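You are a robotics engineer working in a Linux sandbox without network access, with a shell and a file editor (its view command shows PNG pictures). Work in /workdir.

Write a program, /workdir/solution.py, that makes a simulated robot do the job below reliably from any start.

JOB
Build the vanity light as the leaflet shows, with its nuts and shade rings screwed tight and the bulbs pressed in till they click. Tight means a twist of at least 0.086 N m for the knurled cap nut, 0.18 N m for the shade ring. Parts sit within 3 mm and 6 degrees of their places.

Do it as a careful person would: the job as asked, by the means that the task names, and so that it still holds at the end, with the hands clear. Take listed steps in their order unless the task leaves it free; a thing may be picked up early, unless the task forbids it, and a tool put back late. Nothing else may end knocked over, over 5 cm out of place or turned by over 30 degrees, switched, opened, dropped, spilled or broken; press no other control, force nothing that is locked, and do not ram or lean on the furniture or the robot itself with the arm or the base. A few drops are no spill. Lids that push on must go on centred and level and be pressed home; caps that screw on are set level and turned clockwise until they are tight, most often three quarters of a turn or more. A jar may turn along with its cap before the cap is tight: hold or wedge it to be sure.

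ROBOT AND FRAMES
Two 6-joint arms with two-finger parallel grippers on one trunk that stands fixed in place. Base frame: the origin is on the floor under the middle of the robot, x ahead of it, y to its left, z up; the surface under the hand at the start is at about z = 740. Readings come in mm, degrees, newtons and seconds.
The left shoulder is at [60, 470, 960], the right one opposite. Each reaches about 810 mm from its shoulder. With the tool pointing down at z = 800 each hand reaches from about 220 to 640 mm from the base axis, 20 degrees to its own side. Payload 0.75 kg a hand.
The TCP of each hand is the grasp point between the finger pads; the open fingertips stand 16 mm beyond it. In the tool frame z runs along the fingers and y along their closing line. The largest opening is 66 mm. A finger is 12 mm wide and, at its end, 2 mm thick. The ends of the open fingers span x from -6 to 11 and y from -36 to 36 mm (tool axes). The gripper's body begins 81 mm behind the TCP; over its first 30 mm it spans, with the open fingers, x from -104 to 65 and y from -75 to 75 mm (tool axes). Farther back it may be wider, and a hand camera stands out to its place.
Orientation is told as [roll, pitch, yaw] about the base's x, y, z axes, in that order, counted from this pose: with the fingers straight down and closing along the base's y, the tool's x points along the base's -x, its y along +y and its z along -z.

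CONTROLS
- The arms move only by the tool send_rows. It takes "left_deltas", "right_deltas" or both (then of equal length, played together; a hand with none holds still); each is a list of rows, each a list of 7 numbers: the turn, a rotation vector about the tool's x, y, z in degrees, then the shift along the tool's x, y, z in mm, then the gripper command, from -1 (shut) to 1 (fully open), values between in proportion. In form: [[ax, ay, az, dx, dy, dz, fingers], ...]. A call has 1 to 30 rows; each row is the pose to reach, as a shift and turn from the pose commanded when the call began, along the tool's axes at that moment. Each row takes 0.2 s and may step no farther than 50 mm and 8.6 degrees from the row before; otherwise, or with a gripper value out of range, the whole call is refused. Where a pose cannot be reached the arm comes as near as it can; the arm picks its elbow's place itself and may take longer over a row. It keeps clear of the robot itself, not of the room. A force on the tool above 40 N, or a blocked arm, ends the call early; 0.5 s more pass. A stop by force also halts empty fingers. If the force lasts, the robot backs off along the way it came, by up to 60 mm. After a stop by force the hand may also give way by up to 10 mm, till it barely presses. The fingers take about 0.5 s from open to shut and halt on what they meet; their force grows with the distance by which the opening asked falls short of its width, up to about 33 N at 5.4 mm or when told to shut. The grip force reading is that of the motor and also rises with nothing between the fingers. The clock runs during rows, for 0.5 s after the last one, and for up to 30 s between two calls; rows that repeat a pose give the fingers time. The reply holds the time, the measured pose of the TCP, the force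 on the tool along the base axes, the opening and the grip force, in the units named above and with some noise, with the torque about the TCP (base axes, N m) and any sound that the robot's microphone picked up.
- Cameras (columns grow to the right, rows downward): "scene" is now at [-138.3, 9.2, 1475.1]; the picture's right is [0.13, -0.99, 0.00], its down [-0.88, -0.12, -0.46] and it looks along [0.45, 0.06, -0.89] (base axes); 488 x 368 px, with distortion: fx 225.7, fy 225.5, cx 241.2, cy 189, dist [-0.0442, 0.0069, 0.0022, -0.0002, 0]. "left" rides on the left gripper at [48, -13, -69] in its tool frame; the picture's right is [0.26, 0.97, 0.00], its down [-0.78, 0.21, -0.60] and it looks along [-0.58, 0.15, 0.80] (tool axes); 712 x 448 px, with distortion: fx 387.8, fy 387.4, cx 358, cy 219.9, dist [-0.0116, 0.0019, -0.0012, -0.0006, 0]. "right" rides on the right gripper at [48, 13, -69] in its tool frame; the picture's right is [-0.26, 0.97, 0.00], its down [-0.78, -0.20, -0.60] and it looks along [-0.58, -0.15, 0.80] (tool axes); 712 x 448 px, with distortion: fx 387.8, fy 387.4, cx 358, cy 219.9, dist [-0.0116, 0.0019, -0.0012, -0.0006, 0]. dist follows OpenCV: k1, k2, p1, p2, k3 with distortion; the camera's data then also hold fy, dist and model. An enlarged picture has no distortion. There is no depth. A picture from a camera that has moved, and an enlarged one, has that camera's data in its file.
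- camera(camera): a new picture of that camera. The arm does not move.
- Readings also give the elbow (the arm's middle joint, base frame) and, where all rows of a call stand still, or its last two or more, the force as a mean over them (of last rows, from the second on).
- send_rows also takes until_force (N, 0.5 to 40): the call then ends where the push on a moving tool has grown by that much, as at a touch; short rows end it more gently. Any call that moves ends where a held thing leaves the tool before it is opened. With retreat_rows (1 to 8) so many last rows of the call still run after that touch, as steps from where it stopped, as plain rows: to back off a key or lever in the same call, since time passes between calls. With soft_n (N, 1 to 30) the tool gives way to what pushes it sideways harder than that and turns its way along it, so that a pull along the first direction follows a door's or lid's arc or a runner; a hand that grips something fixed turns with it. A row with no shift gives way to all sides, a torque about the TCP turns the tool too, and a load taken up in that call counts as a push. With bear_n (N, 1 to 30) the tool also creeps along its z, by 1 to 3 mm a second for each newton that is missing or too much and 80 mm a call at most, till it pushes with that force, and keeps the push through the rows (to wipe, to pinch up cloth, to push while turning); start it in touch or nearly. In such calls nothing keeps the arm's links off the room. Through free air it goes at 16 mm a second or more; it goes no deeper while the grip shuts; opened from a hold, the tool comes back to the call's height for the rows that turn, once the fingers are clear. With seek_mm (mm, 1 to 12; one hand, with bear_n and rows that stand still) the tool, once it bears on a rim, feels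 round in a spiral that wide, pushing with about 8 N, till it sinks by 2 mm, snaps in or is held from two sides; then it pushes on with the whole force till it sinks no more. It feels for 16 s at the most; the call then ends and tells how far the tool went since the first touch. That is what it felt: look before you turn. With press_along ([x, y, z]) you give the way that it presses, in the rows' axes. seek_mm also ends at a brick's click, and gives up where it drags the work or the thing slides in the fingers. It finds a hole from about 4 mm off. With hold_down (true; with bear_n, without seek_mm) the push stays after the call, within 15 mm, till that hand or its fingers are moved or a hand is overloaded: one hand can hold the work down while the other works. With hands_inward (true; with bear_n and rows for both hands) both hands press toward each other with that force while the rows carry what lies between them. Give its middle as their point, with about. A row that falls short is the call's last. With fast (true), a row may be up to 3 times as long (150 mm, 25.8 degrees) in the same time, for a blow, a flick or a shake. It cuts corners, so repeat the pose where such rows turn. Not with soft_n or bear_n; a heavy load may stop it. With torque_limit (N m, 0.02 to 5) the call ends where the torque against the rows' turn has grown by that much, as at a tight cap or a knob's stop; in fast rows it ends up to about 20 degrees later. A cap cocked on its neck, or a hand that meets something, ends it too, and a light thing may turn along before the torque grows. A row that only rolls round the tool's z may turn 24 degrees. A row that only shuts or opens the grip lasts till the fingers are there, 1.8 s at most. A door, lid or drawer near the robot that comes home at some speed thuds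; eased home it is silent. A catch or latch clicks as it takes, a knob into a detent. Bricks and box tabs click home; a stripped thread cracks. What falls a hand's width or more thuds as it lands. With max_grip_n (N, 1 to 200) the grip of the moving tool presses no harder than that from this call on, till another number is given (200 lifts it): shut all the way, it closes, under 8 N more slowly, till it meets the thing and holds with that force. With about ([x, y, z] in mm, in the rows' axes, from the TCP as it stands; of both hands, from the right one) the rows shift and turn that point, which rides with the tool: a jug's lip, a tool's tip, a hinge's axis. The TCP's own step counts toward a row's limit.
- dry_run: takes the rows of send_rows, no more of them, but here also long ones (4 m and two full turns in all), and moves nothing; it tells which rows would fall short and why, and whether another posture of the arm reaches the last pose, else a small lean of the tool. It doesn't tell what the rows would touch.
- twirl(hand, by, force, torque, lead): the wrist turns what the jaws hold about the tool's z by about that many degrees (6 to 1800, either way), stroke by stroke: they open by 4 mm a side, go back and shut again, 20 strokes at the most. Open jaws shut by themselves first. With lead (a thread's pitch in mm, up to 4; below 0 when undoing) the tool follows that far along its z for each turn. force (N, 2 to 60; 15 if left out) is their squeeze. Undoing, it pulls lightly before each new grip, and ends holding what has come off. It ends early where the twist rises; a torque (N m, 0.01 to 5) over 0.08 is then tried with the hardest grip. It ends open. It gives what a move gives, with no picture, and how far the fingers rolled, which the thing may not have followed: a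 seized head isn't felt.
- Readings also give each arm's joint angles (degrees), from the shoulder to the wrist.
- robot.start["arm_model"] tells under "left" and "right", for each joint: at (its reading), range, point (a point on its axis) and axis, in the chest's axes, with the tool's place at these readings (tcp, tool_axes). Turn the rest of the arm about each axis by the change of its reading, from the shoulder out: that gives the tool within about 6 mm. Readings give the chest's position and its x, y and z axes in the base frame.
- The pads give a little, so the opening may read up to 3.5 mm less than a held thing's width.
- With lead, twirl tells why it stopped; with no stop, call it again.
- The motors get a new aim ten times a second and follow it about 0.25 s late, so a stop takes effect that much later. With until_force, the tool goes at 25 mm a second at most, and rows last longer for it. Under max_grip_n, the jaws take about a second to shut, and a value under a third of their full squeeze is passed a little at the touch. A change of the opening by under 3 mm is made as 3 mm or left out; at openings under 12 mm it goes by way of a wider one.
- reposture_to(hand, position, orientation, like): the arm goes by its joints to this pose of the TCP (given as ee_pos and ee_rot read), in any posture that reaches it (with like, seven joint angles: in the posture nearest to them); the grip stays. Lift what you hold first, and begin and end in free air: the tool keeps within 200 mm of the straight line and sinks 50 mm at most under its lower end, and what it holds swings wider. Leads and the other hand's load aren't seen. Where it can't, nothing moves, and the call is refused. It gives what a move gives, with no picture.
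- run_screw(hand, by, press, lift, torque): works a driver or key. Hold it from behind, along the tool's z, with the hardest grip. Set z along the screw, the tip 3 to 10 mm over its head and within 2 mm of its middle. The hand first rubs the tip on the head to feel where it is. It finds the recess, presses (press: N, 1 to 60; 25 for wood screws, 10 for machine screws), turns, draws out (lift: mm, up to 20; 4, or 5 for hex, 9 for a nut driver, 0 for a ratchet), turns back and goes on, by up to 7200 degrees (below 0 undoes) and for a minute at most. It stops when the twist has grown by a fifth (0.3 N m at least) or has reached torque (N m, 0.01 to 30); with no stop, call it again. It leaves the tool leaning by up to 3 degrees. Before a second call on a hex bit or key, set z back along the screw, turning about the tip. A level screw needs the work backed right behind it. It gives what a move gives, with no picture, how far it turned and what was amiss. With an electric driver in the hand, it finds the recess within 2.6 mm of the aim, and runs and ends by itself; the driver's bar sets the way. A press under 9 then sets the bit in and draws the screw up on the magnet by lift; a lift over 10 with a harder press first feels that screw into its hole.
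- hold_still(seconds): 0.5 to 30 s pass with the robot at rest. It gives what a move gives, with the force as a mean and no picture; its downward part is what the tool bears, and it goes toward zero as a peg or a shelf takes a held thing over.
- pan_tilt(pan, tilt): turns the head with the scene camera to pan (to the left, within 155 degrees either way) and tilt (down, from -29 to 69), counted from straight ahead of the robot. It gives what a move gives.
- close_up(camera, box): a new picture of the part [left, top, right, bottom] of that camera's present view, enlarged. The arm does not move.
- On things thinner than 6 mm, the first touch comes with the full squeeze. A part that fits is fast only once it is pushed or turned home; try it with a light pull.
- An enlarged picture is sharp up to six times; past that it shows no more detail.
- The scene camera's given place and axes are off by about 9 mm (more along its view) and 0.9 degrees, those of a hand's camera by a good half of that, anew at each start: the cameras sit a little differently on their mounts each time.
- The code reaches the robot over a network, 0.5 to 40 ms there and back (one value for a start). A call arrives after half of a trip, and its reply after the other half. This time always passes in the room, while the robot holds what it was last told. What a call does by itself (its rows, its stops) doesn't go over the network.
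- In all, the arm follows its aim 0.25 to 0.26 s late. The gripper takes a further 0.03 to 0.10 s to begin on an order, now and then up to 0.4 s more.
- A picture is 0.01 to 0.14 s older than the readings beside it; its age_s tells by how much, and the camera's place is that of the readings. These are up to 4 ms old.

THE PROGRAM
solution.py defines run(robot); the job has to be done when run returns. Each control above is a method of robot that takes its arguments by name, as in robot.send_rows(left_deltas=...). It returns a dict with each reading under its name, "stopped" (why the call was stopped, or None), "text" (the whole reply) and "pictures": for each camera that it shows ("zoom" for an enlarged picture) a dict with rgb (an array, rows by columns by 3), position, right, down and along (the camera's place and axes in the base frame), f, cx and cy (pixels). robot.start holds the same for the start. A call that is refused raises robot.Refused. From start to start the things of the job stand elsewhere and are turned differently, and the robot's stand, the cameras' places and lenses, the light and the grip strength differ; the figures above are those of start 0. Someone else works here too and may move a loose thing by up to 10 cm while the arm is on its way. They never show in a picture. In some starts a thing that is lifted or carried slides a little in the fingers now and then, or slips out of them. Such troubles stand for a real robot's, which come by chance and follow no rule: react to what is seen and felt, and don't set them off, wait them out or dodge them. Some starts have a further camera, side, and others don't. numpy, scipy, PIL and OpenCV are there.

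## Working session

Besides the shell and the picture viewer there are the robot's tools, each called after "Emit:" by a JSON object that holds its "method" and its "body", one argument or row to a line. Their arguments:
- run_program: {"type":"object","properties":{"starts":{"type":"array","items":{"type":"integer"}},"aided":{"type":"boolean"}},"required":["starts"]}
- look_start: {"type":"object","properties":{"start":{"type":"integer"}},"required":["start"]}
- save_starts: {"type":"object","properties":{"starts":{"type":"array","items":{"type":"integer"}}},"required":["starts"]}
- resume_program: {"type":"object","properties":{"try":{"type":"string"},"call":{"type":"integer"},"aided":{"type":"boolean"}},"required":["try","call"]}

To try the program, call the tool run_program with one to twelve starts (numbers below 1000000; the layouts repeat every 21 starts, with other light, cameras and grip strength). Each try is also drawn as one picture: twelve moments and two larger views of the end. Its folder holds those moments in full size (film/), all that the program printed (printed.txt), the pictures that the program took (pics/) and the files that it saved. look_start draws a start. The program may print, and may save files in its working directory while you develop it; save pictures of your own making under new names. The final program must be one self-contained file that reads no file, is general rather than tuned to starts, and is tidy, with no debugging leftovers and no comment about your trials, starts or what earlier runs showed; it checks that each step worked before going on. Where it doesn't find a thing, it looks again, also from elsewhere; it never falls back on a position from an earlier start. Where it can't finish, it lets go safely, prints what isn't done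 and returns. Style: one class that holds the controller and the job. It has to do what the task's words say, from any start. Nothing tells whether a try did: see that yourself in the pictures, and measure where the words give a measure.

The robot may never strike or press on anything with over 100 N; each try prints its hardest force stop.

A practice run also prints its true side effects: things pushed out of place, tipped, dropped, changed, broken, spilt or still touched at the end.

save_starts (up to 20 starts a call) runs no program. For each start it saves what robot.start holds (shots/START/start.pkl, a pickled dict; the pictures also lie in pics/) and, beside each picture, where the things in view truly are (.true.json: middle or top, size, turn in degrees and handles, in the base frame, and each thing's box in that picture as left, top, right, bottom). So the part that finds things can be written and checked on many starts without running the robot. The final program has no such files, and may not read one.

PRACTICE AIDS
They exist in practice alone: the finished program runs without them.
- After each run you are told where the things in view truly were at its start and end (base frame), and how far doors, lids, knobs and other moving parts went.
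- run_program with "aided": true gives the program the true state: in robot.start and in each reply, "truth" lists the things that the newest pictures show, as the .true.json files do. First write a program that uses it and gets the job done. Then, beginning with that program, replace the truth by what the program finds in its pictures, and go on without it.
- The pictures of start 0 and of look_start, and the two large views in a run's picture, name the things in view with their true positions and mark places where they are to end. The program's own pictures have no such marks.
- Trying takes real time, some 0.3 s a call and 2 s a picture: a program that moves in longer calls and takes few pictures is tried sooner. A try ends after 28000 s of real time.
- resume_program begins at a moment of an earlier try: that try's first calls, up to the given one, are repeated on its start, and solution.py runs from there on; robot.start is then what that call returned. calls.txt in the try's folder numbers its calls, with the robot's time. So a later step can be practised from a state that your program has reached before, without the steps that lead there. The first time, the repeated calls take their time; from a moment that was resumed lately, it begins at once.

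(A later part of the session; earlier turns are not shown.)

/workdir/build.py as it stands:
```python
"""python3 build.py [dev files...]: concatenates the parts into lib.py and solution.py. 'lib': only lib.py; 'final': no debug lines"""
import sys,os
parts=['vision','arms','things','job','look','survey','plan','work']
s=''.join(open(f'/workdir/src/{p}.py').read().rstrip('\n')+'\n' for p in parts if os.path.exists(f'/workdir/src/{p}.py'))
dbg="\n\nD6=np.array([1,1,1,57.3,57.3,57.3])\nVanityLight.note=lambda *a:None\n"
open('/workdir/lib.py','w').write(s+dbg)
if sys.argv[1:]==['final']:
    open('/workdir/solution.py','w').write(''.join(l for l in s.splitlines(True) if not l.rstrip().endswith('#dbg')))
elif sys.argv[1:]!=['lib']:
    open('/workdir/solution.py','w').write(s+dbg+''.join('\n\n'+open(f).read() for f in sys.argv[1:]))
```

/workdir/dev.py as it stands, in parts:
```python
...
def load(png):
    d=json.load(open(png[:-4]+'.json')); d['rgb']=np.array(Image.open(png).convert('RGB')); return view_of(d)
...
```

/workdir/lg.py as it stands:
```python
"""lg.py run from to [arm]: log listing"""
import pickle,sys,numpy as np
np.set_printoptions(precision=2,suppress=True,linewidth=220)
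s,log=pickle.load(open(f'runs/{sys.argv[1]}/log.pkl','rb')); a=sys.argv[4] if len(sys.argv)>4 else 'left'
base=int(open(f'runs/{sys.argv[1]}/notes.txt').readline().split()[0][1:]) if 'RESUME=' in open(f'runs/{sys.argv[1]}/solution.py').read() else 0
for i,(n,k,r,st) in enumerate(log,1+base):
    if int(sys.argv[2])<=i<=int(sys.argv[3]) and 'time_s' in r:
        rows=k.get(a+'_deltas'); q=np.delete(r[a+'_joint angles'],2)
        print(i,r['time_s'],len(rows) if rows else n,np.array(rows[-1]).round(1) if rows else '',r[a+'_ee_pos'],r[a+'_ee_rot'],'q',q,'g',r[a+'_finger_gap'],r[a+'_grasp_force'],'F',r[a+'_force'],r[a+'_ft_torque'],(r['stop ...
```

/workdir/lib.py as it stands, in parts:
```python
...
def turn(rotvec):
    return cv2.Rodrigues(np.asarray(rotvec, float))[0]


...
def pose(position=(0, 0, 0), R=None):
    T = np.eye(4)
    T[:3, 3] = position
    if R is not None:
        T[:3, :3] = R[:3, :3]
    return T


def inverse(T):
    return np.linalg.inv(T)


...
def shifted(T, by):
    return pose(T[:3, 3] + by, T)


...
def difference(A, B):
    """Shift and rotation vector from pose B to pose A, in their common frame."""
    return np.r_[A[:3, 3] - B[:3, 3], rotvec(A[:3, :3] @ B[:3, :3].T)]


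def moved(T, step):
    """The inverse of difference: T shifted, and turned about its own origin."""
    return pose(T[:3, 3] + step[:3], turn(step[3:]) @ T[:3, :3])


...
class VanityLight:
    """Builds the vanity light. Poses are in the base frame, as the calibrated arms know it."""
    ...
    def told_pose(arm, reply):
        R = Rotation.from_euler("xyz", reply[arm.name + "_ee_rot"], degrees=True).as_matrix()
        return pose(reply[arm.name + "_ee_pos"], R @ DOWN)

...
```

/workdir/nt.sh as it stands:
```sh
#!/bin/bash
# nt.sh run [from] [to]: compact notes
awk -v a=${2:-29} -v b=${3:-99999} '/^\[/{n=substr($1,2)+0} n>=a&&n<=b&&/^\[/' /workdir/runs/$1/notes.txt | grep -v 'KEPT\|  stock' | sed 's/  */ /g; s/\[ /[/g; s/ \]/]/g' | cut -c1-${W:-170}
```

```bash
cd /workdir && cat > an40.py <<'E'
from rp import *
from scipy.optimize import least_squares
for run in ['018_start6','018_start1','018_start4','018_start10','018_start7']:
    s,log=pickle.load(open(f'runs/{run}/log.pkl','rb'))
    for name in ('left','right'):
        arm=Record(name=name); P=[];C=[];K=[];last=s;lastn='start'
        for n,k,r,st in log:
            if 'time_s' in r: last=r;lastn=n
            if n=='camera' and k['camera']==name:
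                p=r['pictures'][name]; P.append(VanityLight.told_pose(arm,last)); C.append(pose(p['position'],np.c_[p['right'],p['down'],p['along']])); K.append(lastn)
        M0=inverse(P[0])@C[0]
        def res(x,mode):
            M=moved(M0,x[:6]); out=[]
            for a,c in zip(P,C):
                b=a.copy()
                if mode>=1: b=shifted(b,x[6:9])
                if mode>=2: b=pose(b[:3,3],turn(x[9:12])@b[:3,:3])
                out.append(difference(c,b@M)*[1,1,1,57.3,57.3,57.3])
            return np.array(out)
        for mode in (0,1,2):
            f=least_squares(lambda x:res(x,mode).ravel(),np.zeros(12),loss='soft_l1',f_scale=0.2); r=res(f.x,mode)
            print(run,name,len(P),mode,'rms',r.std(0),'max',abs(r).max(0),'B',f.x[6:9],np.degrees(f.x[9:]))
E
python3 build.py lib; python3 an40.py
```

```text
018_start6 left 151 0 rms [0.49 0.57 0.35 0.04 0.05 0.03] max [1.66 2.24 0.96 0.12 0.18 0.11] B [0. 0. 0.] [0. 0. 0.]
018_start6 left 151 1 rms [0.14 0.17 0.16 0.04 0.05 0.03] max [0.52 0.49 0.39 0.12 0.18 0.11] B [ 0.9  -0.88 -0.43] [0. 0. 0.]
018_start6 left 151 2 rms [0.14 0.17 0.16 0.03 0.03 0.03] max [0.55 0.49 0.43 0.09 0.1  0.08] B [ 0.95 -0.86 -0.42] [ 0.01 -0.04  0.05]
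018_start6 right 24 0 rms [0.48 0.2  0.18 0.03 0.04 0.04] max [1.15 0.65 0.4  0.1  0.08 0.06] B [0. 0. 0.] [0. 0. 0.]
018_start6 right 24 1 rms [0.15 0.21 0.15 0.03 0.04 0.04] max [0.29 0.41 0.34 0.1  0.08 0.06] B [0.53 0.57 0.06] [0. 0. 0.]
018_start6 right 24 2 rms [0.16 0.2  0.15 0.03 0.03 0.03] max [0.29 0.39 0.33 0.07 0.07 0.06] B [0.52 0.61 0.05] [ 0.01 -0.02  0.13]
018_start1 left 59 0 rms [0.51 0.93 0.18 0.04 0.04 0.03] max [1.61 2.79 0.38 0.16 0.12 0.07] B [0. 0. 0.] [0. 0. 0.]
018_start1 left 59 1 rms [0.14 0.18 0.17 0.04 0.04 0.03] max [0.38 0.47 0.35 0.16 0.12 0.07] B [-0.62 -1.07 -3.03] [0. 0. 0.]
018_start1 left 59 2 rms [0.14 0.18 0.18 0.04 0.03 0.03] max [0.38 0.47 0.37 0.07 0.1  0.07] B [-0.6  -1.16 -3.11] [-0.07 -0.   -0.36]
018_start1 right 21 0 rms [0.27 0.44 0.18 0.04 0.04 0.03] max [1.01 1.36 0.34 0.17 0.11 0.06] B [0. 0. 0.] [0. 0. 0.]
018_start1 right 21 1 rms [0.22 0.25 0.14 0.04 0.04 0.03] max [0.56 0.77 0.33 0.17 0.11 0.06] B [ 0.68 -0.44  0.  ] [0. 0. 0.]
018_start1 right 21 2 rms [0.22 0.25 0.14 0.04 0.03 0.03] max [0.56 0.76 0.35 0.13 0.06 0.05] B [ 0.73 -0.47 -0.  ] [-0.03 -0.05  0.01]
018_start4 left 440 0 rms [0.28 0.31 0.2  0.04 0.04 0.04] max [1.59 1.48 0.71 0.21 0.12 0.11] B [0. 0. 0.] [0. 0. 0.]
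018_start4 left 440 1 rms [0.17 0.17 0.19 0.04 0.04 0.04] max [0.52 0.51 0.71 0.21 0.12 0.11] B [-0.73  0.57 -0.22] [0. 0. 0.]
018_start4 left 440 2 rms [0.17 0.17 0.2  0.03 0.03 0.04] max [0.52 0.51 0.71 0.09 0.12 0.1 ] B [-0.69  0.64 -0.22] [ 0.06 -0.04  0.03]
018_start4 right 20 0 rms [0.32 0.24 0.21 0.04 0.04 0.04] max [1.09 0.67 0.52 0.17 0.1  0.09] B [0. 0. 0.] [0. 0. 0.]
018_start4 right 20 1 rms [0.18 0.18 0.2  0.04 0.04 0.04] max [0.43 0.35 0.52 0.17 0.1  0.09] B [-0.33 -0.38 -0.55] [0. 0. 0.]
018_start4 right 20 2 rms [0.17 0.17 0.21 0.03 0.05 0.04] max [0.43 0.34 0.49 0.08 0.13 0.08] B [-0.35 -0.32 -0.55] [ 0.06  0.02 -0.16]
018_start10 left 124 0 rms [0.37 0.47 0.22 0.05 0.06 0.04] max [1.88 1.45 0.55 0.27 0.19 0.12] B [0. 0. 0.] [0. 0. 0.]
018_start10 left 124 1 rms [0.17 0.15 0.14 0.05 0.06 0.04] max [0.52 0.45 0.41 0.27 0.19 0.12] B [ 1.13  0.34 -0.57] [0. 0. 0.]
018_start10 left 124 2 rms [0.17 0.15 0.15 0.04 0.03 0.03] max [0.51 0.44 0.43 0.11 0.11 0.07] B [ 1.17  0.45 -0.58] [ 0.08 -0.02  0.07]
018_start10 right 21 0 rms [0.32 0.39 0.2  0.07 0.05 0.04] max [0.64 1.24 0.51 0.23 0.14 0.09] B [0. 0. 0.] [0. 0. 0.]
018_start10 right 21 1 rms [0.18 0.19 0.16 0.07 0.05 0.04] max [0.35 0.4  0.36 0.23 0.14 0.09] B [-0.02  0.82 -0.06] [0. 0. 0.]
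018_start10 right 21 2 rms [0.19 0.19 0.17 0.04 0.04 0.03] max [0.35 0.39 0.39 0.09 0.08 0.06] B [0.03 0.93 0.01] [ 0.1  -0.04 -0.07]
018_start7 left 32 0 rms [0.31 0.49 0.2  0.04 0.05 0.04] max [1.35 1.53 0.48 0.11 0.17 0.09] B [0. 0. 0.] [0. 0. 0.]
018_start7 left 32 1 rms [0.17 0.17 0.2  0.04 0.05 0.04] max [0.45 0.44 0.68 0.11 0.17 0.09] B [-0.69  0.51 -0.43] [0. 0. 0.]
018_start7 left 32 2 rms [0.16 0.17 0.2  0.03 0.03 0.04] max [0.45 0.44 0.65 0.06 0.06 0.07] B [-0.59  0.56 -0.43] [ 0.05 -0.08 -0.06]
018_start7 right 17 0 rms [0.27 0.36 0.19 0.06 0.03 0.03] max [1.05 0.91 0.53 0.13 0.11 0.06] B [0. 0. 0.] [0. 0. 0.]
018_start7 right 17 1 rms [0.24 0.21 0.16 0.06 0.03 0.03] max [0.9  0.51 0.47 0.13 0.11 0.06] B [-0.41 -0.49 -0.12] [0. 0. 0.]
018_start7 right 17 2 rms [0.24 0.21 0.14 0.02 0.03 0.03] max [0.88 0.5  0.43 0.06 0.05 0.06] B [-0.33 -0.47 -0.16] [ 0.03 -0.09 -0.01]
```

```bash
cd /workdir && python3 - <<'E'
import pickle,numpy as np
for run in ('018_start6','018_start4','018_start10','018_start7'):
    s,log=pickle.load(open(f'runs/{run}/log.pkl','rb')); last=None
    print(run)
    for i,(n,k,r,st) in enumerate(log[:420],1):
        L=sorted([(tuple(t['centre']),t['tilt']) for t in r.get('truth',[]) if 'gasket' in t['name'] and t['centre'][2]>790 and t['centre'][2]<840],key=lambda t:t[0][1])
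        L=[(int(c[1]/10),int(c[2]),t) for c,t in L]
        if L and L!=last: print('  ',i,L); last=L
E
```

```text
018_start6
   184 [(20, 836, 2)]
   185 [(19, 831, 1)]
   186 [(19, 825, 25)]
   187 [(19, 823, 25)]
   203 [(6, 836, 2), (19, 823, 25)]
   204 [(6, 831, 2), (19, 823, 25)]
   205 [(6, 826, 25), (19, 823, 25)]
   206 [(6, 823, 29), (19, 823, 25)]
   221 [(6, 823, 29), (19, 823, 25), (34, 836, 2)]
   222 [(6, 823, 29), (19, 823, 25), (34, 832, 2)]
   223 [(6, 823, 29), (19, 823, 25), (34, 826, 21)]
   224 [(6, 823, 29), (19, 823, 25), (34, 823, 31)]
   292 [(6, 823, 29), (20, 807, 0), (34, 823, 31)]
   298 [(6, 823, 29), (20, 807, 2), (34, 823, 31)]
   299 [(6, 823, 29), (20, 807, 0), (34, 823, 31)]
   317 [(6, 823, 29), (20, 807, 0), (34, 807, 0)]
   328 [(6, 823, 29), (20, 807, 0), (34, 807, 1)]
   329 [(6, 823, 29), (20, 807, 0), (34, 807, 0)]
   354 [(6, 807, 0), (20, 807, 0), (34, 807, 0)]
   358 [(6, 807, 1), (20, 807, 0), (34, 807, 0)]
   359 [(6, 807, 0), (20, 807, 0), (34, 807, 0)]
   410 [(5, 807, 0), (19, 807, 0), (33, 807, 0)]
018_start4
   175 [(14, 835, 2)]
   176 [(15, 834, 2)]
   177 [(14, 834, 2)]
   178 [(15, 831, 1)]
   179 [(15, 828, 7)]
   180 [(15, 821, 17)]
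   188 [(15, 807, 0)]
   193 [(1, 839, 4), (15, 807, 0)]
   194 [(1, 836, 4), (15, 807, 0)]
   195 [(1, 833, 4), (15, 807, 0)]
   196 [(0, 828, 2), (15, 807, 0)]
   197 [(0, 807, 0), (15, 807, 0)]
   210 [(0, 807, 0), (15, 807, 0), (29, 832, 2)]
   212 [(0, 807, 0), (15, 807, 0), (29, 833, 2)]
   213 [(0, 807, 0), (15, 807, 0), (29, 825, 31)]
   214 [(0, 807, 0), (15, 807, 0), (29, 823, 34)]
018_start10
   181 [(25, 837, 1)]
   182 [(25, 831, 1)]
   183 [(25, 825, 23)]
   184 [(25, 823, 25)]
   205 [(25, 823, 25), (39, 832, 2)]
   206 [(25, 823, 25), (39, 811, 6)]
   207 [(25, 823, 25), (39, 807, 0)]
   224 [(11, 835, 5), (25, 823, 25), (39, 807, 0)]
   225 [(11, 834, 5), (25, 823, 25), (39, 807, 0)]
   226 [(11, 832, 3), (25, 823, 25), (39, 807, 0)]
   227 [(11, 825, 24), (25, 823, 25), (39, 807, 0)]
   228 [(11, 823, 26), (25, 823, 25), (39, 807, 0)]
   331 [(10, 807, 0), (25, 823, 25), (39, 807, 0)]
   370 [(10, 807, 0), (24, 807, 0), (39, 807, 0)]
018_start7
```

```bash
cd /workdir && W=150 ./nt.sh 018_start7 | grep -v -E 'settle|hidden|drift' | awk '/PICK gasket/{p=1} p' | grep -v 'shut\|calib' | head -70
```

```text
[159 164.3] PICK gasket left cost 0.4 grip 2 [573.5 256.07 757.11] lean 10 d 525 q456 [-5. 51. -1.] to 140.0
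[161 166.1] part 0.75 0.75 n176 [-0.3 -0.06 1.31] axis [0.01 0. 1.] z 758.4
[161 166.1] TRUE [573.0, 255.0, 759.0] tilt 0 ft [757.0, 761.0] est-true [0.2 1. 1.4]
[164 169.7] gap 49.7 high 0.7
[165 171.8] STOPPED send_rows stopped in row 6 (left hand): the held thing left the tool; the commanded pose is now the measured one
[165 171.8] HITCH the gasket slipped out of the fingers
[165 171.8] PICK gasket left cost 1.3 grip 4 [572.88 176.12 757.31] lean 20 d 523 q456 [1. 40. -13.] to 0.0
[170 174.6] part 0.80 0.80 n197 [0.03 0.04 0.59] axis [0. 0. 1.] z 757.9
[170 174.6] TRUE [573.0, 175.0, 759.0] tilt 0 ft [757.0, 761.0] est-true [-0.1 1.2 0.9]
[172 177.3] gap 49.7 high -0.6
[173 179.7] STOPPED send_rows stopped in row 7 (left hand): the held thing left the tool; the commanded pose is now the measured one
[173 179.7] HITCH the gasket slipped out of the fingers
[173 179.7] PICK gasket left cost 3.2 grip 6 [576.68 98.77 756.39] lean 28 d 542 q456 [-11. 35. 11.] to 0.0
[180 183.6] part 0.82 0.82 n200 [-3.71 -1.88 1.16] axis [-0. 0. 1.] z 757.6
[180 183.6] TRUE [573.0, 95.0, 759.0] tilt 0 ft [757.0, 761.0] est-true [-0. 1.9 0.6]
[182 186.3] gap 49.7 high 0.7
[183 188.4] STOPPED send_rows stopped in row 5 (left hand): the held thing left the tool; the commanded pose is now the measured one
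[183 188.4] HITCH the gasket slipped out of the fingers
[183 188.4] Traceback (most recent call last):
[183 188.4] real seconds 499
```

```bash
cd /workdir && python3 lg.py 018_start7 162 166 | cut -c1-230; python3 lg.py 018_start7 171 174| cut -c1-230;  python3 lg.py 018_start7 181 184| cut -c1-230; python3 - <<'E'
import pickle,numpy as np
for run,a,b in (('018_start7',160,184),):
    s,log=pickle.load(open(f'runs/{run}/log.pkl','rb')); last=None
    for i,(n,k,r,st) in enumerate(log,1):
        L=sorted([(tuple(t['centre']),t['tilt']) for t in r.get('truth',[]) if 'gasket' in t['name']],key=lambda t:t[0][1])
        if a<=i<=b and L and L!=last: print('  ',i,L); last=L
E
for s in 4 10 6; do W=150 ./nt.sh 018_start$s | grep -A12 'PICK gasket' | grep 'PICK\|gap .*high\|STOPPED\|load\|HITCH' | cut -c1-120; done; for s in 7 4 10 6; do python3 -c "
import pickle
s,log=pickle.load(open('runs/018_start$s/log.pkl','rb')); print($s,[ (r['left_finger_gap'],r['left_grasp_force']) for n,k,r,st in log if 'time_s' in r and 20<r['left_finger_gap']<50.5 and r['left_grasp_force']>3][:40])"; done | cut -c1-420
```

```text
162 167.4 3 [-0.3 -0.3 -0.3 -2.4  4.9 59.   0.9] [575.0, 258.2, 776.9] [-4.5, -8.9, -16.9] q [21.  47.7 71.1  4.9 52.2  1. ] g 62.9 0.2 F [-11.6, 3.0, 1.2] [0.05, 0.21, 0.03] 
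163 168.3 2 [-0.  -0.  -0.  -0.1  0.1 -0.1  0.9] [575.3, 258.2, 776.3] [-4.5, -9.0, -16.8] q [20.9 47.8 71.   4.9 52.1  1. ] g 62.9 0.1 F [-9.5, 3.2, 1.7] [0.06, 0.12, -0.03] 
164 169.7 1 [-0.  0. -0.  0.  0.  0. -1.] [576.9, 258.3, 776.3] [-4.5, -9.0, -16.9] q [20.9 48.  70.6  4.9 52.3  0.9] g 49.7 32.3 F [-12.8, 3.7, 3.3] [0.01, -0.11, 0.0] 
165 171.8 10 [  0.3  -2.3   0.4 -15.1  -4.9 -46.4  -1. ] [578.8, 257.9, 791.5] [-4.7, -9.5, -16.9] q [20.8 46.6 70.2  5.1 53.6  0.7] g 0.0 22.8 F [5.2, -2.4, 0.7] [0.07, 0.14, -0.02] stopped in r
166 172.8 2 [ -0.4 -10.9   0.1 -13.7 -69.4 -59.1   0.9] [562.9, 197.8, 844.1] [-4.2, -18.5, -16.2] q [28.3 38.6 75.8  0.4 46.6 11.1] g 63.2 0.1 F [10.8, -5.6, -1.2] [0.08, 0.07, 0.04] 
171 175.8 3 [  0.4  -0.9  -0.4 -11.2   5.   55.2   0.9] [574.5, 183.2, 774.4] [-4.2, -18.4, -16.2] q [29.1 48.7 71.3  0.1 41.2 12.1] g 63.2 0.1 F [-9.0, 5.5, 2.4] [0.09, 0.16, 0.01] 
172 177.3 1 [-0.  0.  0. -0.  0.  0. -1.] [575.7, 182.3, 774.4] [-4.7, -18.7, -16.0] q [29.  48.8 71.2  0.6 40.8 11.8] g 49.7 32.2 F [-4.0, 1.6, 2.7] [0.08, 0.16, 0.02] 
173 179.7 10 [  1.2  -2.3   0.4 -22.4  -7.4 -44.6  -1. ] [578.1, 179.7, 794.8] [-5.3, -19.4, -15.9] q [29.  46.9 70.7  1.3 42.4 11.3] g 0.0 25.9 F [1.4, -0.3, 0.4] [0.09, 0.02, 0.0] stopped in r
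174 180.7 2 [  7.1  -8.3  15.7 -22.7 -56.9 -56.    0.9] [565.1, 134.2, 844.0] [-5.0, -27.3, -32.0] q [31.9 41.3 73.4  8.2 38.3 -6.6] g 63.2 0.0 F [10.1, -6.5, -3.1] [0.11, 0.08, -0.05] 
181 184.8 3 [-0.6 -1.4  0.  -7.6 -0.1 54.9  0.9] [574.8, 106.2, 776.5] [-4.8, -28.0, -35.3] q [ 33.5  52.4  66.2  10.2  34.  -10.2] g 63.2 0.0 F [-9.4, 6.4, 3.5] [0.01, 0.17, -0.01] 
182 186.3 1 [-0.  0.  0.  0.  0.  0. -1.] [576.5, 104.9, 777.0] [-4.8, -28.2, -35.2] q [33.5 52.7 65.6 10.  34.2 -9.9] g 49.7 31.7 F [-2.6, 1.8, 3.9] [0.17, 0.21, 0.0] 
183 188.4 10 [  0.2  -2.3   0.1 -29.9  -4.1 -43.   -1. ] [576.1, 104.0, 790.1] [-4.7, -28.1, -35.1] q [33.7 51.3 65.5  9.3 35.5 -8.9] g 0.0 23.4 F [-5.0, 2.9, -0.6] [-0.03, -0.17, 0.0] stopped in r
   160 [((573.0, 95.0, 759.0), 0), ((573.0, 175.0, 759.0), 0), ((573.0, 255.0, 759.0), 0)]
   164 [((573.0, 95.0, 759.0), 0), ((573.0, 175.0, 759.0), 0), ((574.0, 254.0, 761.0), 4)]
   165 [((573.0, 95.0, 759.0), 0), ((573.0, 175.0, 759.0), 0), ((578.0, 258.0, 762.0), 15)]
   166 [((573.0, 95.0, 759.0), 0), ((573.0, 175.0, 759.0), 0), ((578.0, 258.0, 761.0), 19)]
   172 [((573.0, 95.0, 759.0), 0), ((574.0, 174.0, 760.0), 2), ((578.0, 258.0, 761.0), 19)]
   173 [((573.0, 95.0, 759.0), 0), ((566.0, 154.0, 760.0), 21), ((578.0, 258.0, 761.0), 19)]
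   182 [((574.0, 94.0, 761.0), 3), ((566.0, 154.0, 760.0), 21), ((578.0, 258.0, 761.0), 19)]
   183 [((575.0, 93.0, 762.0), 10), ((566.0, 154.0, 760.0), 21), ((578.0, 258.0, 761.0), 19)]
[159 174.4] PICK gasket left cost 0.1 grip 0 [576.66 355.67 757.19] lean 0 d 535 q456 [-2. 65. -1.] to 0.0
[163 179.2] gap 49.6 high -1.1
[164 181.9] STOPPED send_rows stopped in row 10 (left hand): the held thing left the tool; the commanded pose is now the
[164 181.9] HITCH the gasket slipped out of the fingers
[164 181.9] PICK gasket left cost 0.4 grip 2 [575.14 275.04 757.14] lean 10 d 520 q456 [-2. 51. -0.] to 140.0
[170 187.4] gap 49.6 high 0.6
[171 189.2] STOPPED send_rows stopped in row 5 (left hand): the held thing left the tool; the commanded pose is now the 
[171 189.2] HITCH a move was stopped: stopped in row 5 (left hand): the held thing left the tool; the commanded pose is 
[183 200.8] PICK gasket left cost 1.4 grip 4 [576.77 195.34 756.25] lean 20 d 520 q456 [-3. 41. 4.] to -140.0
[187 205.1] gap 48.2 high -1.3
[192 210.6] load 0.68 n243 [0.33 -0.04 4.73 -0.28 4.31 1.24] at [7.14 -0.06 17.73] gap 23.7
[202 221.3] PICK gasket left cost 0.1 grip 0 [575.78 355.66 758.78] lean 1 d 532 q456 [-2. 64. -2.] to 140.0
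[206 226.2] gap 48.4 high -3.1
[209 230.3] load 0.69 n246 [0.48 -0.15 2.9 -1.65 3.33 -0.26] at [2.51 -0.15 13.59] gap 23.7
[161 148.4] PICK gasket left cost 0.1 grip 0 [583.03 451.18 756.05] lean 1 d 528 q456 [-0. 64. 4.] to 0.0
[167 154.1] gap 49.7 high 0.1
[168 156.5] STOPPED send_rows stopped in row 9 (left hand): the held thing left the tool; the commanded pose is now the 
[168 156.5] HITCH the gasket slipped out of the fingers
[168 156.5] PICK gasket left cost 0.1 grip 0 [580.53 372.84 756.26] lean 0 d 533 q456 [-1. 64. -4.] to 0.0
[173 160.9] gap 49.7 high -2.6
[180 167.5] load 0.72 n252 [1.16 -0.14 5.28 -1.35 -0.14 -1.73] at [5.28 -0.13 16.4] gap 24.1
[191 176.4] PICK gasket left cost 0.3 grip 2 [580.24 292.67 756.11] lean 9 d 519 q456 [-1. 52. -1.] to 140.0
[199 182.6] gap 49.7 high -1.5
[200 184.2] STOPPED send_rows stopped in row 5 (left hand): the held thing left the tool; the commanded pose is now the 
[200 184.2] HITCH a move was stopped: stopped in row 5 (left hand): the held thing left the tool; the commanded pose is 
[212 194.7] PICK gasket left cost 0.3 grip 0 [579.01 453.28 758.43] lean 0 d 522 q456 [-0. 62. 5.] to -140.0
[216 199.4] gap 48.8 high -0.3
[223 206.4] load 0.65 n255 [-1.15 -0.04 2.03 -4.04 -0.97 0.91] at [4.33 -0.04 15.37] gap 24.1
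[172 175.0] PICK gasket left cost 0.5 grip 2 [618.98 394.69 757.33] lean 10 d 534 q456 [-4. 52. 1.] to 140.0
[176 179.2] gap 49.7 high -0.8
[183 185.6] load 0.65 n251 [2.18 -0.39 2.85 -1.81 3.74 -0.3] at [9.68 -0.39 15.98] gap 23.6
[190 192.8] PICK gasket left cost 1.3 grip 4 [619.07 314.48 756.32] lean 20 d 515 q456 [-1. 37. -9.] to -140.0
[194 197.0] gap 49.7 high 0.2
[195 199.0] STOPPED send_rows stopped in row 6 (left hand): the held thing left the tool; the commanded pose is now the 
[195 199.0] HITCH a move was stopped: stopped in row 6 (left hand): the held thing left the tool; the commanded pose is 
[213 213.0] PICK gasket left cost 1.9 grip 4 [616.39 235.25 757.27] lean 20 d 538 q456 [-2. 41. -5.] to 140.0
[217 217.5] gap 49.5 high -0.3
[220 221.8] load 0.68 n249 [0.61 -0.46 0.4 -0.2 1.36 1.51] at [7.33 -0.46 14.52] gap 23.6
7 [(43.2, 32.1), (43.2, 31.9), (43.2, 32.1), (43.2, 31.6), (49.7, 32.3), (49.7, 32.2), (49.7, 31.7)]
4 [(43.3, 33.5), (43.3, 32.9), (43.3, 32.8), (43.3, 33.3), (43.3, 33.4), (43.3, 33.5), (49.6, 32.7), (49.6, 33.0), (23.9, 28.9), (23.8, 28.7), (23.8, 29.0), (23.8, 29.2), (23.8, 29.4), (23.8, 29.0), (23.8, 28.9), (48.2, 32.8), (23.7, 31.7), (23.7, 32.1), (23.7, 32.4), (23.7, 32.0), (23.7, 31.7), (23.7, 32.2), (48.4, 33.2), (23.7, 32.4), (23.7, 32.1), (23.7, 32.0), (23.7, 31.8), (23.7, 32.3), (44.4, 33.0), (44.4, 32.5
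10 [(49.7, 29.9), (49.7, 29.9), (23.9, 29.2), (24.1, 29.4), (24.1, 29.2), (24.1, 29.7), (24.1, 29.4), (24.1, 28.8), (49.7, 30.1), (25.1, 25.4), (24.6, 29.7), (24.6, 29.4), (24.6, 29.7), (24.6, 29.4), (48.8, 30.2), (24.1, 29.5), (24.1, 29.4), (24.1, 30.2), (24.1, 30.2), (24.1, 29.9), (24.1, 30.2), (23.9, 30.1)]
6 [(43.2, 32.7), (43.2, 32.9), (43.2, 33.1), (43.2, 32.9), (43.2, 33.3), (43.2, 33.0), (49.7, 33.0), (23.6, 31.9), (23.6, 31.8), (23.6, 31.6), (23.6, 31.1), (23.6, 32.1), (23.6, 31.8), (49.7, 32.7), (23.6, 32.9), (23.8, 32.3), (23.8, 32.8), (23.8, 32.3), (23.8, 32.8), (23.8, 33.4), (23.8, 33.5), (49.5, 33.3), (23.6, 31.6), (23.6, 32.8), (23.6, 32.1), (23.6, 31.8), (44.6, 33.2), (44.6, 32.6), (44.6, 33.0), (44.6, 33.1
```

```bash
cd /workdir && W=150 ./nt.sh 018_start4 214 420 | grep -v -E 'settle|drift' | grep -v 'shut' | head -120
```

```text
[217 238.2] calib 0.73 n158 chi 1 [-0.38 -0.39 0.46 -0.09 0.08 -0.06] fixture [-0.29 -0.2 0.]
[217 238.2] seat 0.44 0.45 n106 [-2.61 0.23 68.25] tilt 1.0 want 55.5
[217 238.2] TRUE [445.0, 291.0, 823.0] tilt 34 ft [803.0, 844.0] est-true [0.8 -0.4 -16.5]
[217 238.2] PICK ring left cost 10.4 grip 3 [538.97 102.6 749.07] lean 20 d 533 q456 [-13. 45. -146.] to [332.67 187.03]
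[223 243.6] calib 0.56 n259 chi 3 [0.61 0.89 0.87 0.05 -0.17 0.24] fixture [0.19 -0.03 0.08]
[223 243.6] part 0.82 0.82 n215 [-0.5 0.9 2.92] axis [-0.01 -0.05 1.] z 752.0
[223 243.6] TRUE [536.0, 102.0, 759.0] tilt 0 ft [749.0, 769.0] est-true [2.4 1.1 2.8]
[225 246.4] gap 44.4 high 0.5
[226 247.7] DELIVER ring cost 9.1 [332.49 68.13] lean 20 d 511 q456 [18. 69. 57.]
[232 254.0] fixture hidden
[232 254.0] load 0.76 n317 [4.19 -0.14 1.67 -0.34 4.18 -0.1] at [2.98 -0.16 25.29] gap 44.4
[232 254.0] TRUE [331.0, 70.0, 779.0] tilt 2 ft [768.0, 790.0] est-true [1.5 0.9 2.2]
[233 255.3] put down [-1. -0.77 2.15 0.19 -0.09 0.21]
[235 258.4] PICK ring left cost 16.1 grip 10 [573.65 15.6 748.45] lean 42 d 554 q456 [-38. 28. 52.] to [332.77 186.88]
[239 262.6] calib 0.74 n154 chi 3 [1.13 -0.53 -0.17 -0.01 -0.01 -0.45] fixture [0.22 -0.13 0.]
[239 262.6] part 0.78 0.78 n209 [-2.71 2.16 1.88] axis [-0. 0. 1.] z 750.3
[239 262.6] TRUE [570.0, 16.0, 759.0] tilt 0 ft [749.0, 769.0] est-true [0.9 1.8 1.1]
[241 265.4] gap 44.2 high -2.6
[242 266.7] DELIVER ring cost 10.6 [332.66 186.87] lean 35 d 442 q456 [31. 68. -139.]
[244 270.2] calib 0.82 n136 chi 5 [-1.87 -2.23 0.63 -0.06 0.35 -0.18] fixture [-0.51 0.07 0.09]
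[244 270.2] load 0.86 n287 [0.62 -0.4 1.02 0.02 0.15 -0.] at [6.64 -0.4 21.56] gap 44.2
[244 270.2] TRUE [331.0, 190.0, 784.0] tilt 7 ft [770.0, 797.0] est-true [1.4 -0.9 0.5]
[245 271.5] put down [-0.65 -1.93 -1.73 -0.33 -0.04 0.16]
[247 274.2] PICK shade left cost 1.6 grip 0 [539.86 475.89 752.52] lean 18 d 515 q456 [16. 69. -30.] to 0.0
[253 279.0] fixture hidden
[253 279.0] part 0.88 0.88 n152 [2.62 -1.45 -3.31] axis [-0. -0.01 1.] z 749.2
[253 279.0] TRUE [540.0, 475.0, 766.0] tilt 0 ft [749.0, 783.0] est-true [2.4 -0.7 0.1]
[255 281.2] gap 3.6 high -1.0
[256 282.6] DELIVER shade cost 0.8 0.0 lean 18 d 482 q456 [19. 63. -2.]
[262 287.2] calib 0.53 n131 chi 1 [-0.54 0.25 -0.51 -0.04 -0.19 0.14] fixture [-0.02 0.05 0.01]
[262 287.2] load 0.69 n146 [1.58 -3.19 -0.04 1.44 -0.28 0.64] at [5.77 44. 55.28] gap 3.5
[262 287.2] TRUE [474.0, 181.0, 871.0] tilt 2 ft [852.0, 890.0] est-true [0.4 0.3 0.5]
[266 290.9] lower to 74.0: 72.6 [-0.77 -1.62] [0.8, -0.7, 1.2]
[267 291.9] lower to 64.0: 62.7 [-0.75 -1.73] [0.6, -0.8, 1.7]
[268 292.8] lower to 58.5: 60.6 [-0.7 -2.42] [-1.2, -1.5, 8.4]
[275 298.1] calib 0.63 n207 chi 1 [0.1 0.25 -0.5 -0.01 0.1 -0.19] fixture [0.03 -0.06 -0.04]
[275 298.1] seat 0.80 0.92 n95 [-0.73 -1.49 60.33] tilt 0.5 want 59.5
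[275 298.1] TRUE [443.0, 149.0, 826.0] tilt 0 ft [809.0, 843.0] est-true [2.4 1.5 -0.6]
[275 298.1] PICK shade left cost 1.6 grip 0 [357.53 507.46 752.] lean 17 d 420 q456 [0. 65. -85.] to 140.0
[281 302.8] fixture hidden
[281 302.8] part 0.86 0.86 n148 [2.21 -1.19 -3.05] axis [0.01 0. 1.] z 749.0
[281 302.8] TRUE [356.0, 506.0, 766.0] tilt 0 ft [749.0, 783.0] est-true [3.9 0.3 -0.2]
[283 305.2] gap 2.5 high 0.7
[284 306.5] DELIVER shade cost 0.9 140.0 lean 18 d 401 q456 [21. 53. -5.]
[290 311.3] fixture not seen 0.41 n168
[294 313.8] calib 0.57 n130 chi 1 [1.23 -10.16 -0.32 -0.04 0.14 -0.04] fixture [0.62 -10.37 -0.02]
[294 313.8] DELIVER shade cost 0.9 140.0 lean 18 d 388 q456 [22. 49. 3.]
[298 316.8] fixture not seen 0.37 n119
[300 318.2] calib 0.59 n121 chi 0 [0.2 -0.4 -0.25 -0.06 0.12 0.06] fixture [-0.17 -0.57 0.09]
[300 318.2] DELIVER shade cost 0.9 140.0 lean 18 d 388 q456 [22. 49. 3.]
[306 322.3] fixture not seen 0.35 n123
[310 324.8] calib 0.62 n119 chi 0 [0.73 -0.06 -0.22 -0.03 0.09 -0.06] fixture [0.33 -0.27 -0.04]
[310 324.8] DELIVER shade cost 0.9 140.0 lean 18 d 388 q456 [22. 49. 3.]
[316 328.9] fixture not seen 0.35 n126
[318 330.3] calib 0.58 n120 chi 0 [0.94 1.49 -0.27 -0.05 0.22 -0.13] fixture [-0.01 1.04 -0.1]
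[318 330.3] DELIVER shade cost 0.9 140.0 lean 18 d 388 q456 [22. 49. 3.]
[324 334.4] fixture not seen 0.36 n124
[326 335.9] calib 0.60 n119 chi 0 [0.93 0.3 -0.01 -0.03 0.24 0.02] fixture [0.14 0.14 0.03]
[326 335.9] DELIVER shade cost 0.9 140.0 lean 18 d 388 q456 [22. 49. 3.]
[332 340.0] fixture not seen 0.36 n111
[334 341.4] calib 0.56 n120 chi 0 [0.39 -0.66 -0.29 -0.07 0.11 0.01] fixture [-0.02 -0.94 0.04]
[334 341.4] DELIVER shade cost 0.9 140.0 lean 18 d 388 q456 [22. 49. 3.]
[340 345.5] fixture not seen 0.34 n123
[344 348.0] calib 0.59 n120 chi 0 [0.92 0.64 -0.31 -0.05 0.14 -0.04] fixture [0.36 0.35 -0.02]
[344 348.0] DELIVER shade cost 0.9 140.0 lean 18 d 388 q456 [22. 49. 3.]
[350 352.0] fixture not seen 0.34 n123
[352 353.4] calib 0.60 n119 chi 0 [0.4 -0.09 -0.14 -0.06 0.1 -0.03] fixture [0.04 -0.38 -0.]
[352 353.4] DELIVER shade cost 0.9 140.0 lean 18 d 389 q456 [22. 49. 3.]
[358 357.5] fixture not seen 0.35 n128
[362 360.0] calib 0.60 n119 chi 0 [0.73 0.66 -0.1 -0.06 0.16 -0.03] fixture [0.17 0.35 -0.01]
[362 360.0] DELIVER shade cost 0.9 140.0 lean 18 d 389 q456 [22. 49. 3.]
[368 364.0] fixture not seen 0.35 n122
[370 365.4] calib 0.60 n120 chi 0 [0.72 0.39 0.2 -0.08 0.17 0.] fixture [0.2 0.1 0.02]
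[370 365.4] DELIVER shade cost 0.9 140.0 lean 18 d 389 q456 [22. 49. 3.]
[376 369.4] fixture not seen 0.38 n123
[378 370.9] calib 0.60 n120 chi 0 [0.63 0.85 0.19 -0.07 0.21 -0.07] fixture [-0.09 0.47 -0.06]
[378 370.9] DELIVER shade cost 0.9 140.0 lean 18 d 388 q456 [22. 49. 3.]
[384 374.9] fixture not seen 0.35 n115
[390 378.4] calib 0.63 n119 chi 0 [0.84 -0.49 -0.02 -0.07 0.17 0.01] fixture [0.32 -0.75 0.03]
[390 378.4] DELIVER shade cost 0.9 140.0 lean 18 d 389 q456 [22. 49. 3.]
[396 382.4] fixture not seen 0.35 n121
[400 384.9] calib 0.62 n121 chi 0 [0.86 1.22 0.39 -0.1 0.23 -0.06] fixture [0.13 0.76 -0.05]
[400 384.9] DELIVER shade cost 0.9 140.0 lean 18 d 409 q456 [21. 54. -6.]
[406 388.9] fixture not seen 0.35 n173
[410 391.4] calib 0.59 n120 chi 0 [0.79 0.16 0.18 -0.08 0.2 -0.] fixture [0.17 -0.16 0.01]
[410 391.4] DELIVER shade cost 0.9 140.0 lean 18 d 410 q456 [21. 54. -6.]
[416 395.4] fixture not seen 0.37 n166
[420 397.9] calib 0.60 n120 chi 0 [0.97 0.97 0.11 -0.01 0.22 -0.02] fixture [0.21 0.82 -0.01]
[420 397.9] DELIVER shade cost 0.9 140.0 lean 18 d 409 q456 [21. 54. -5.]
```

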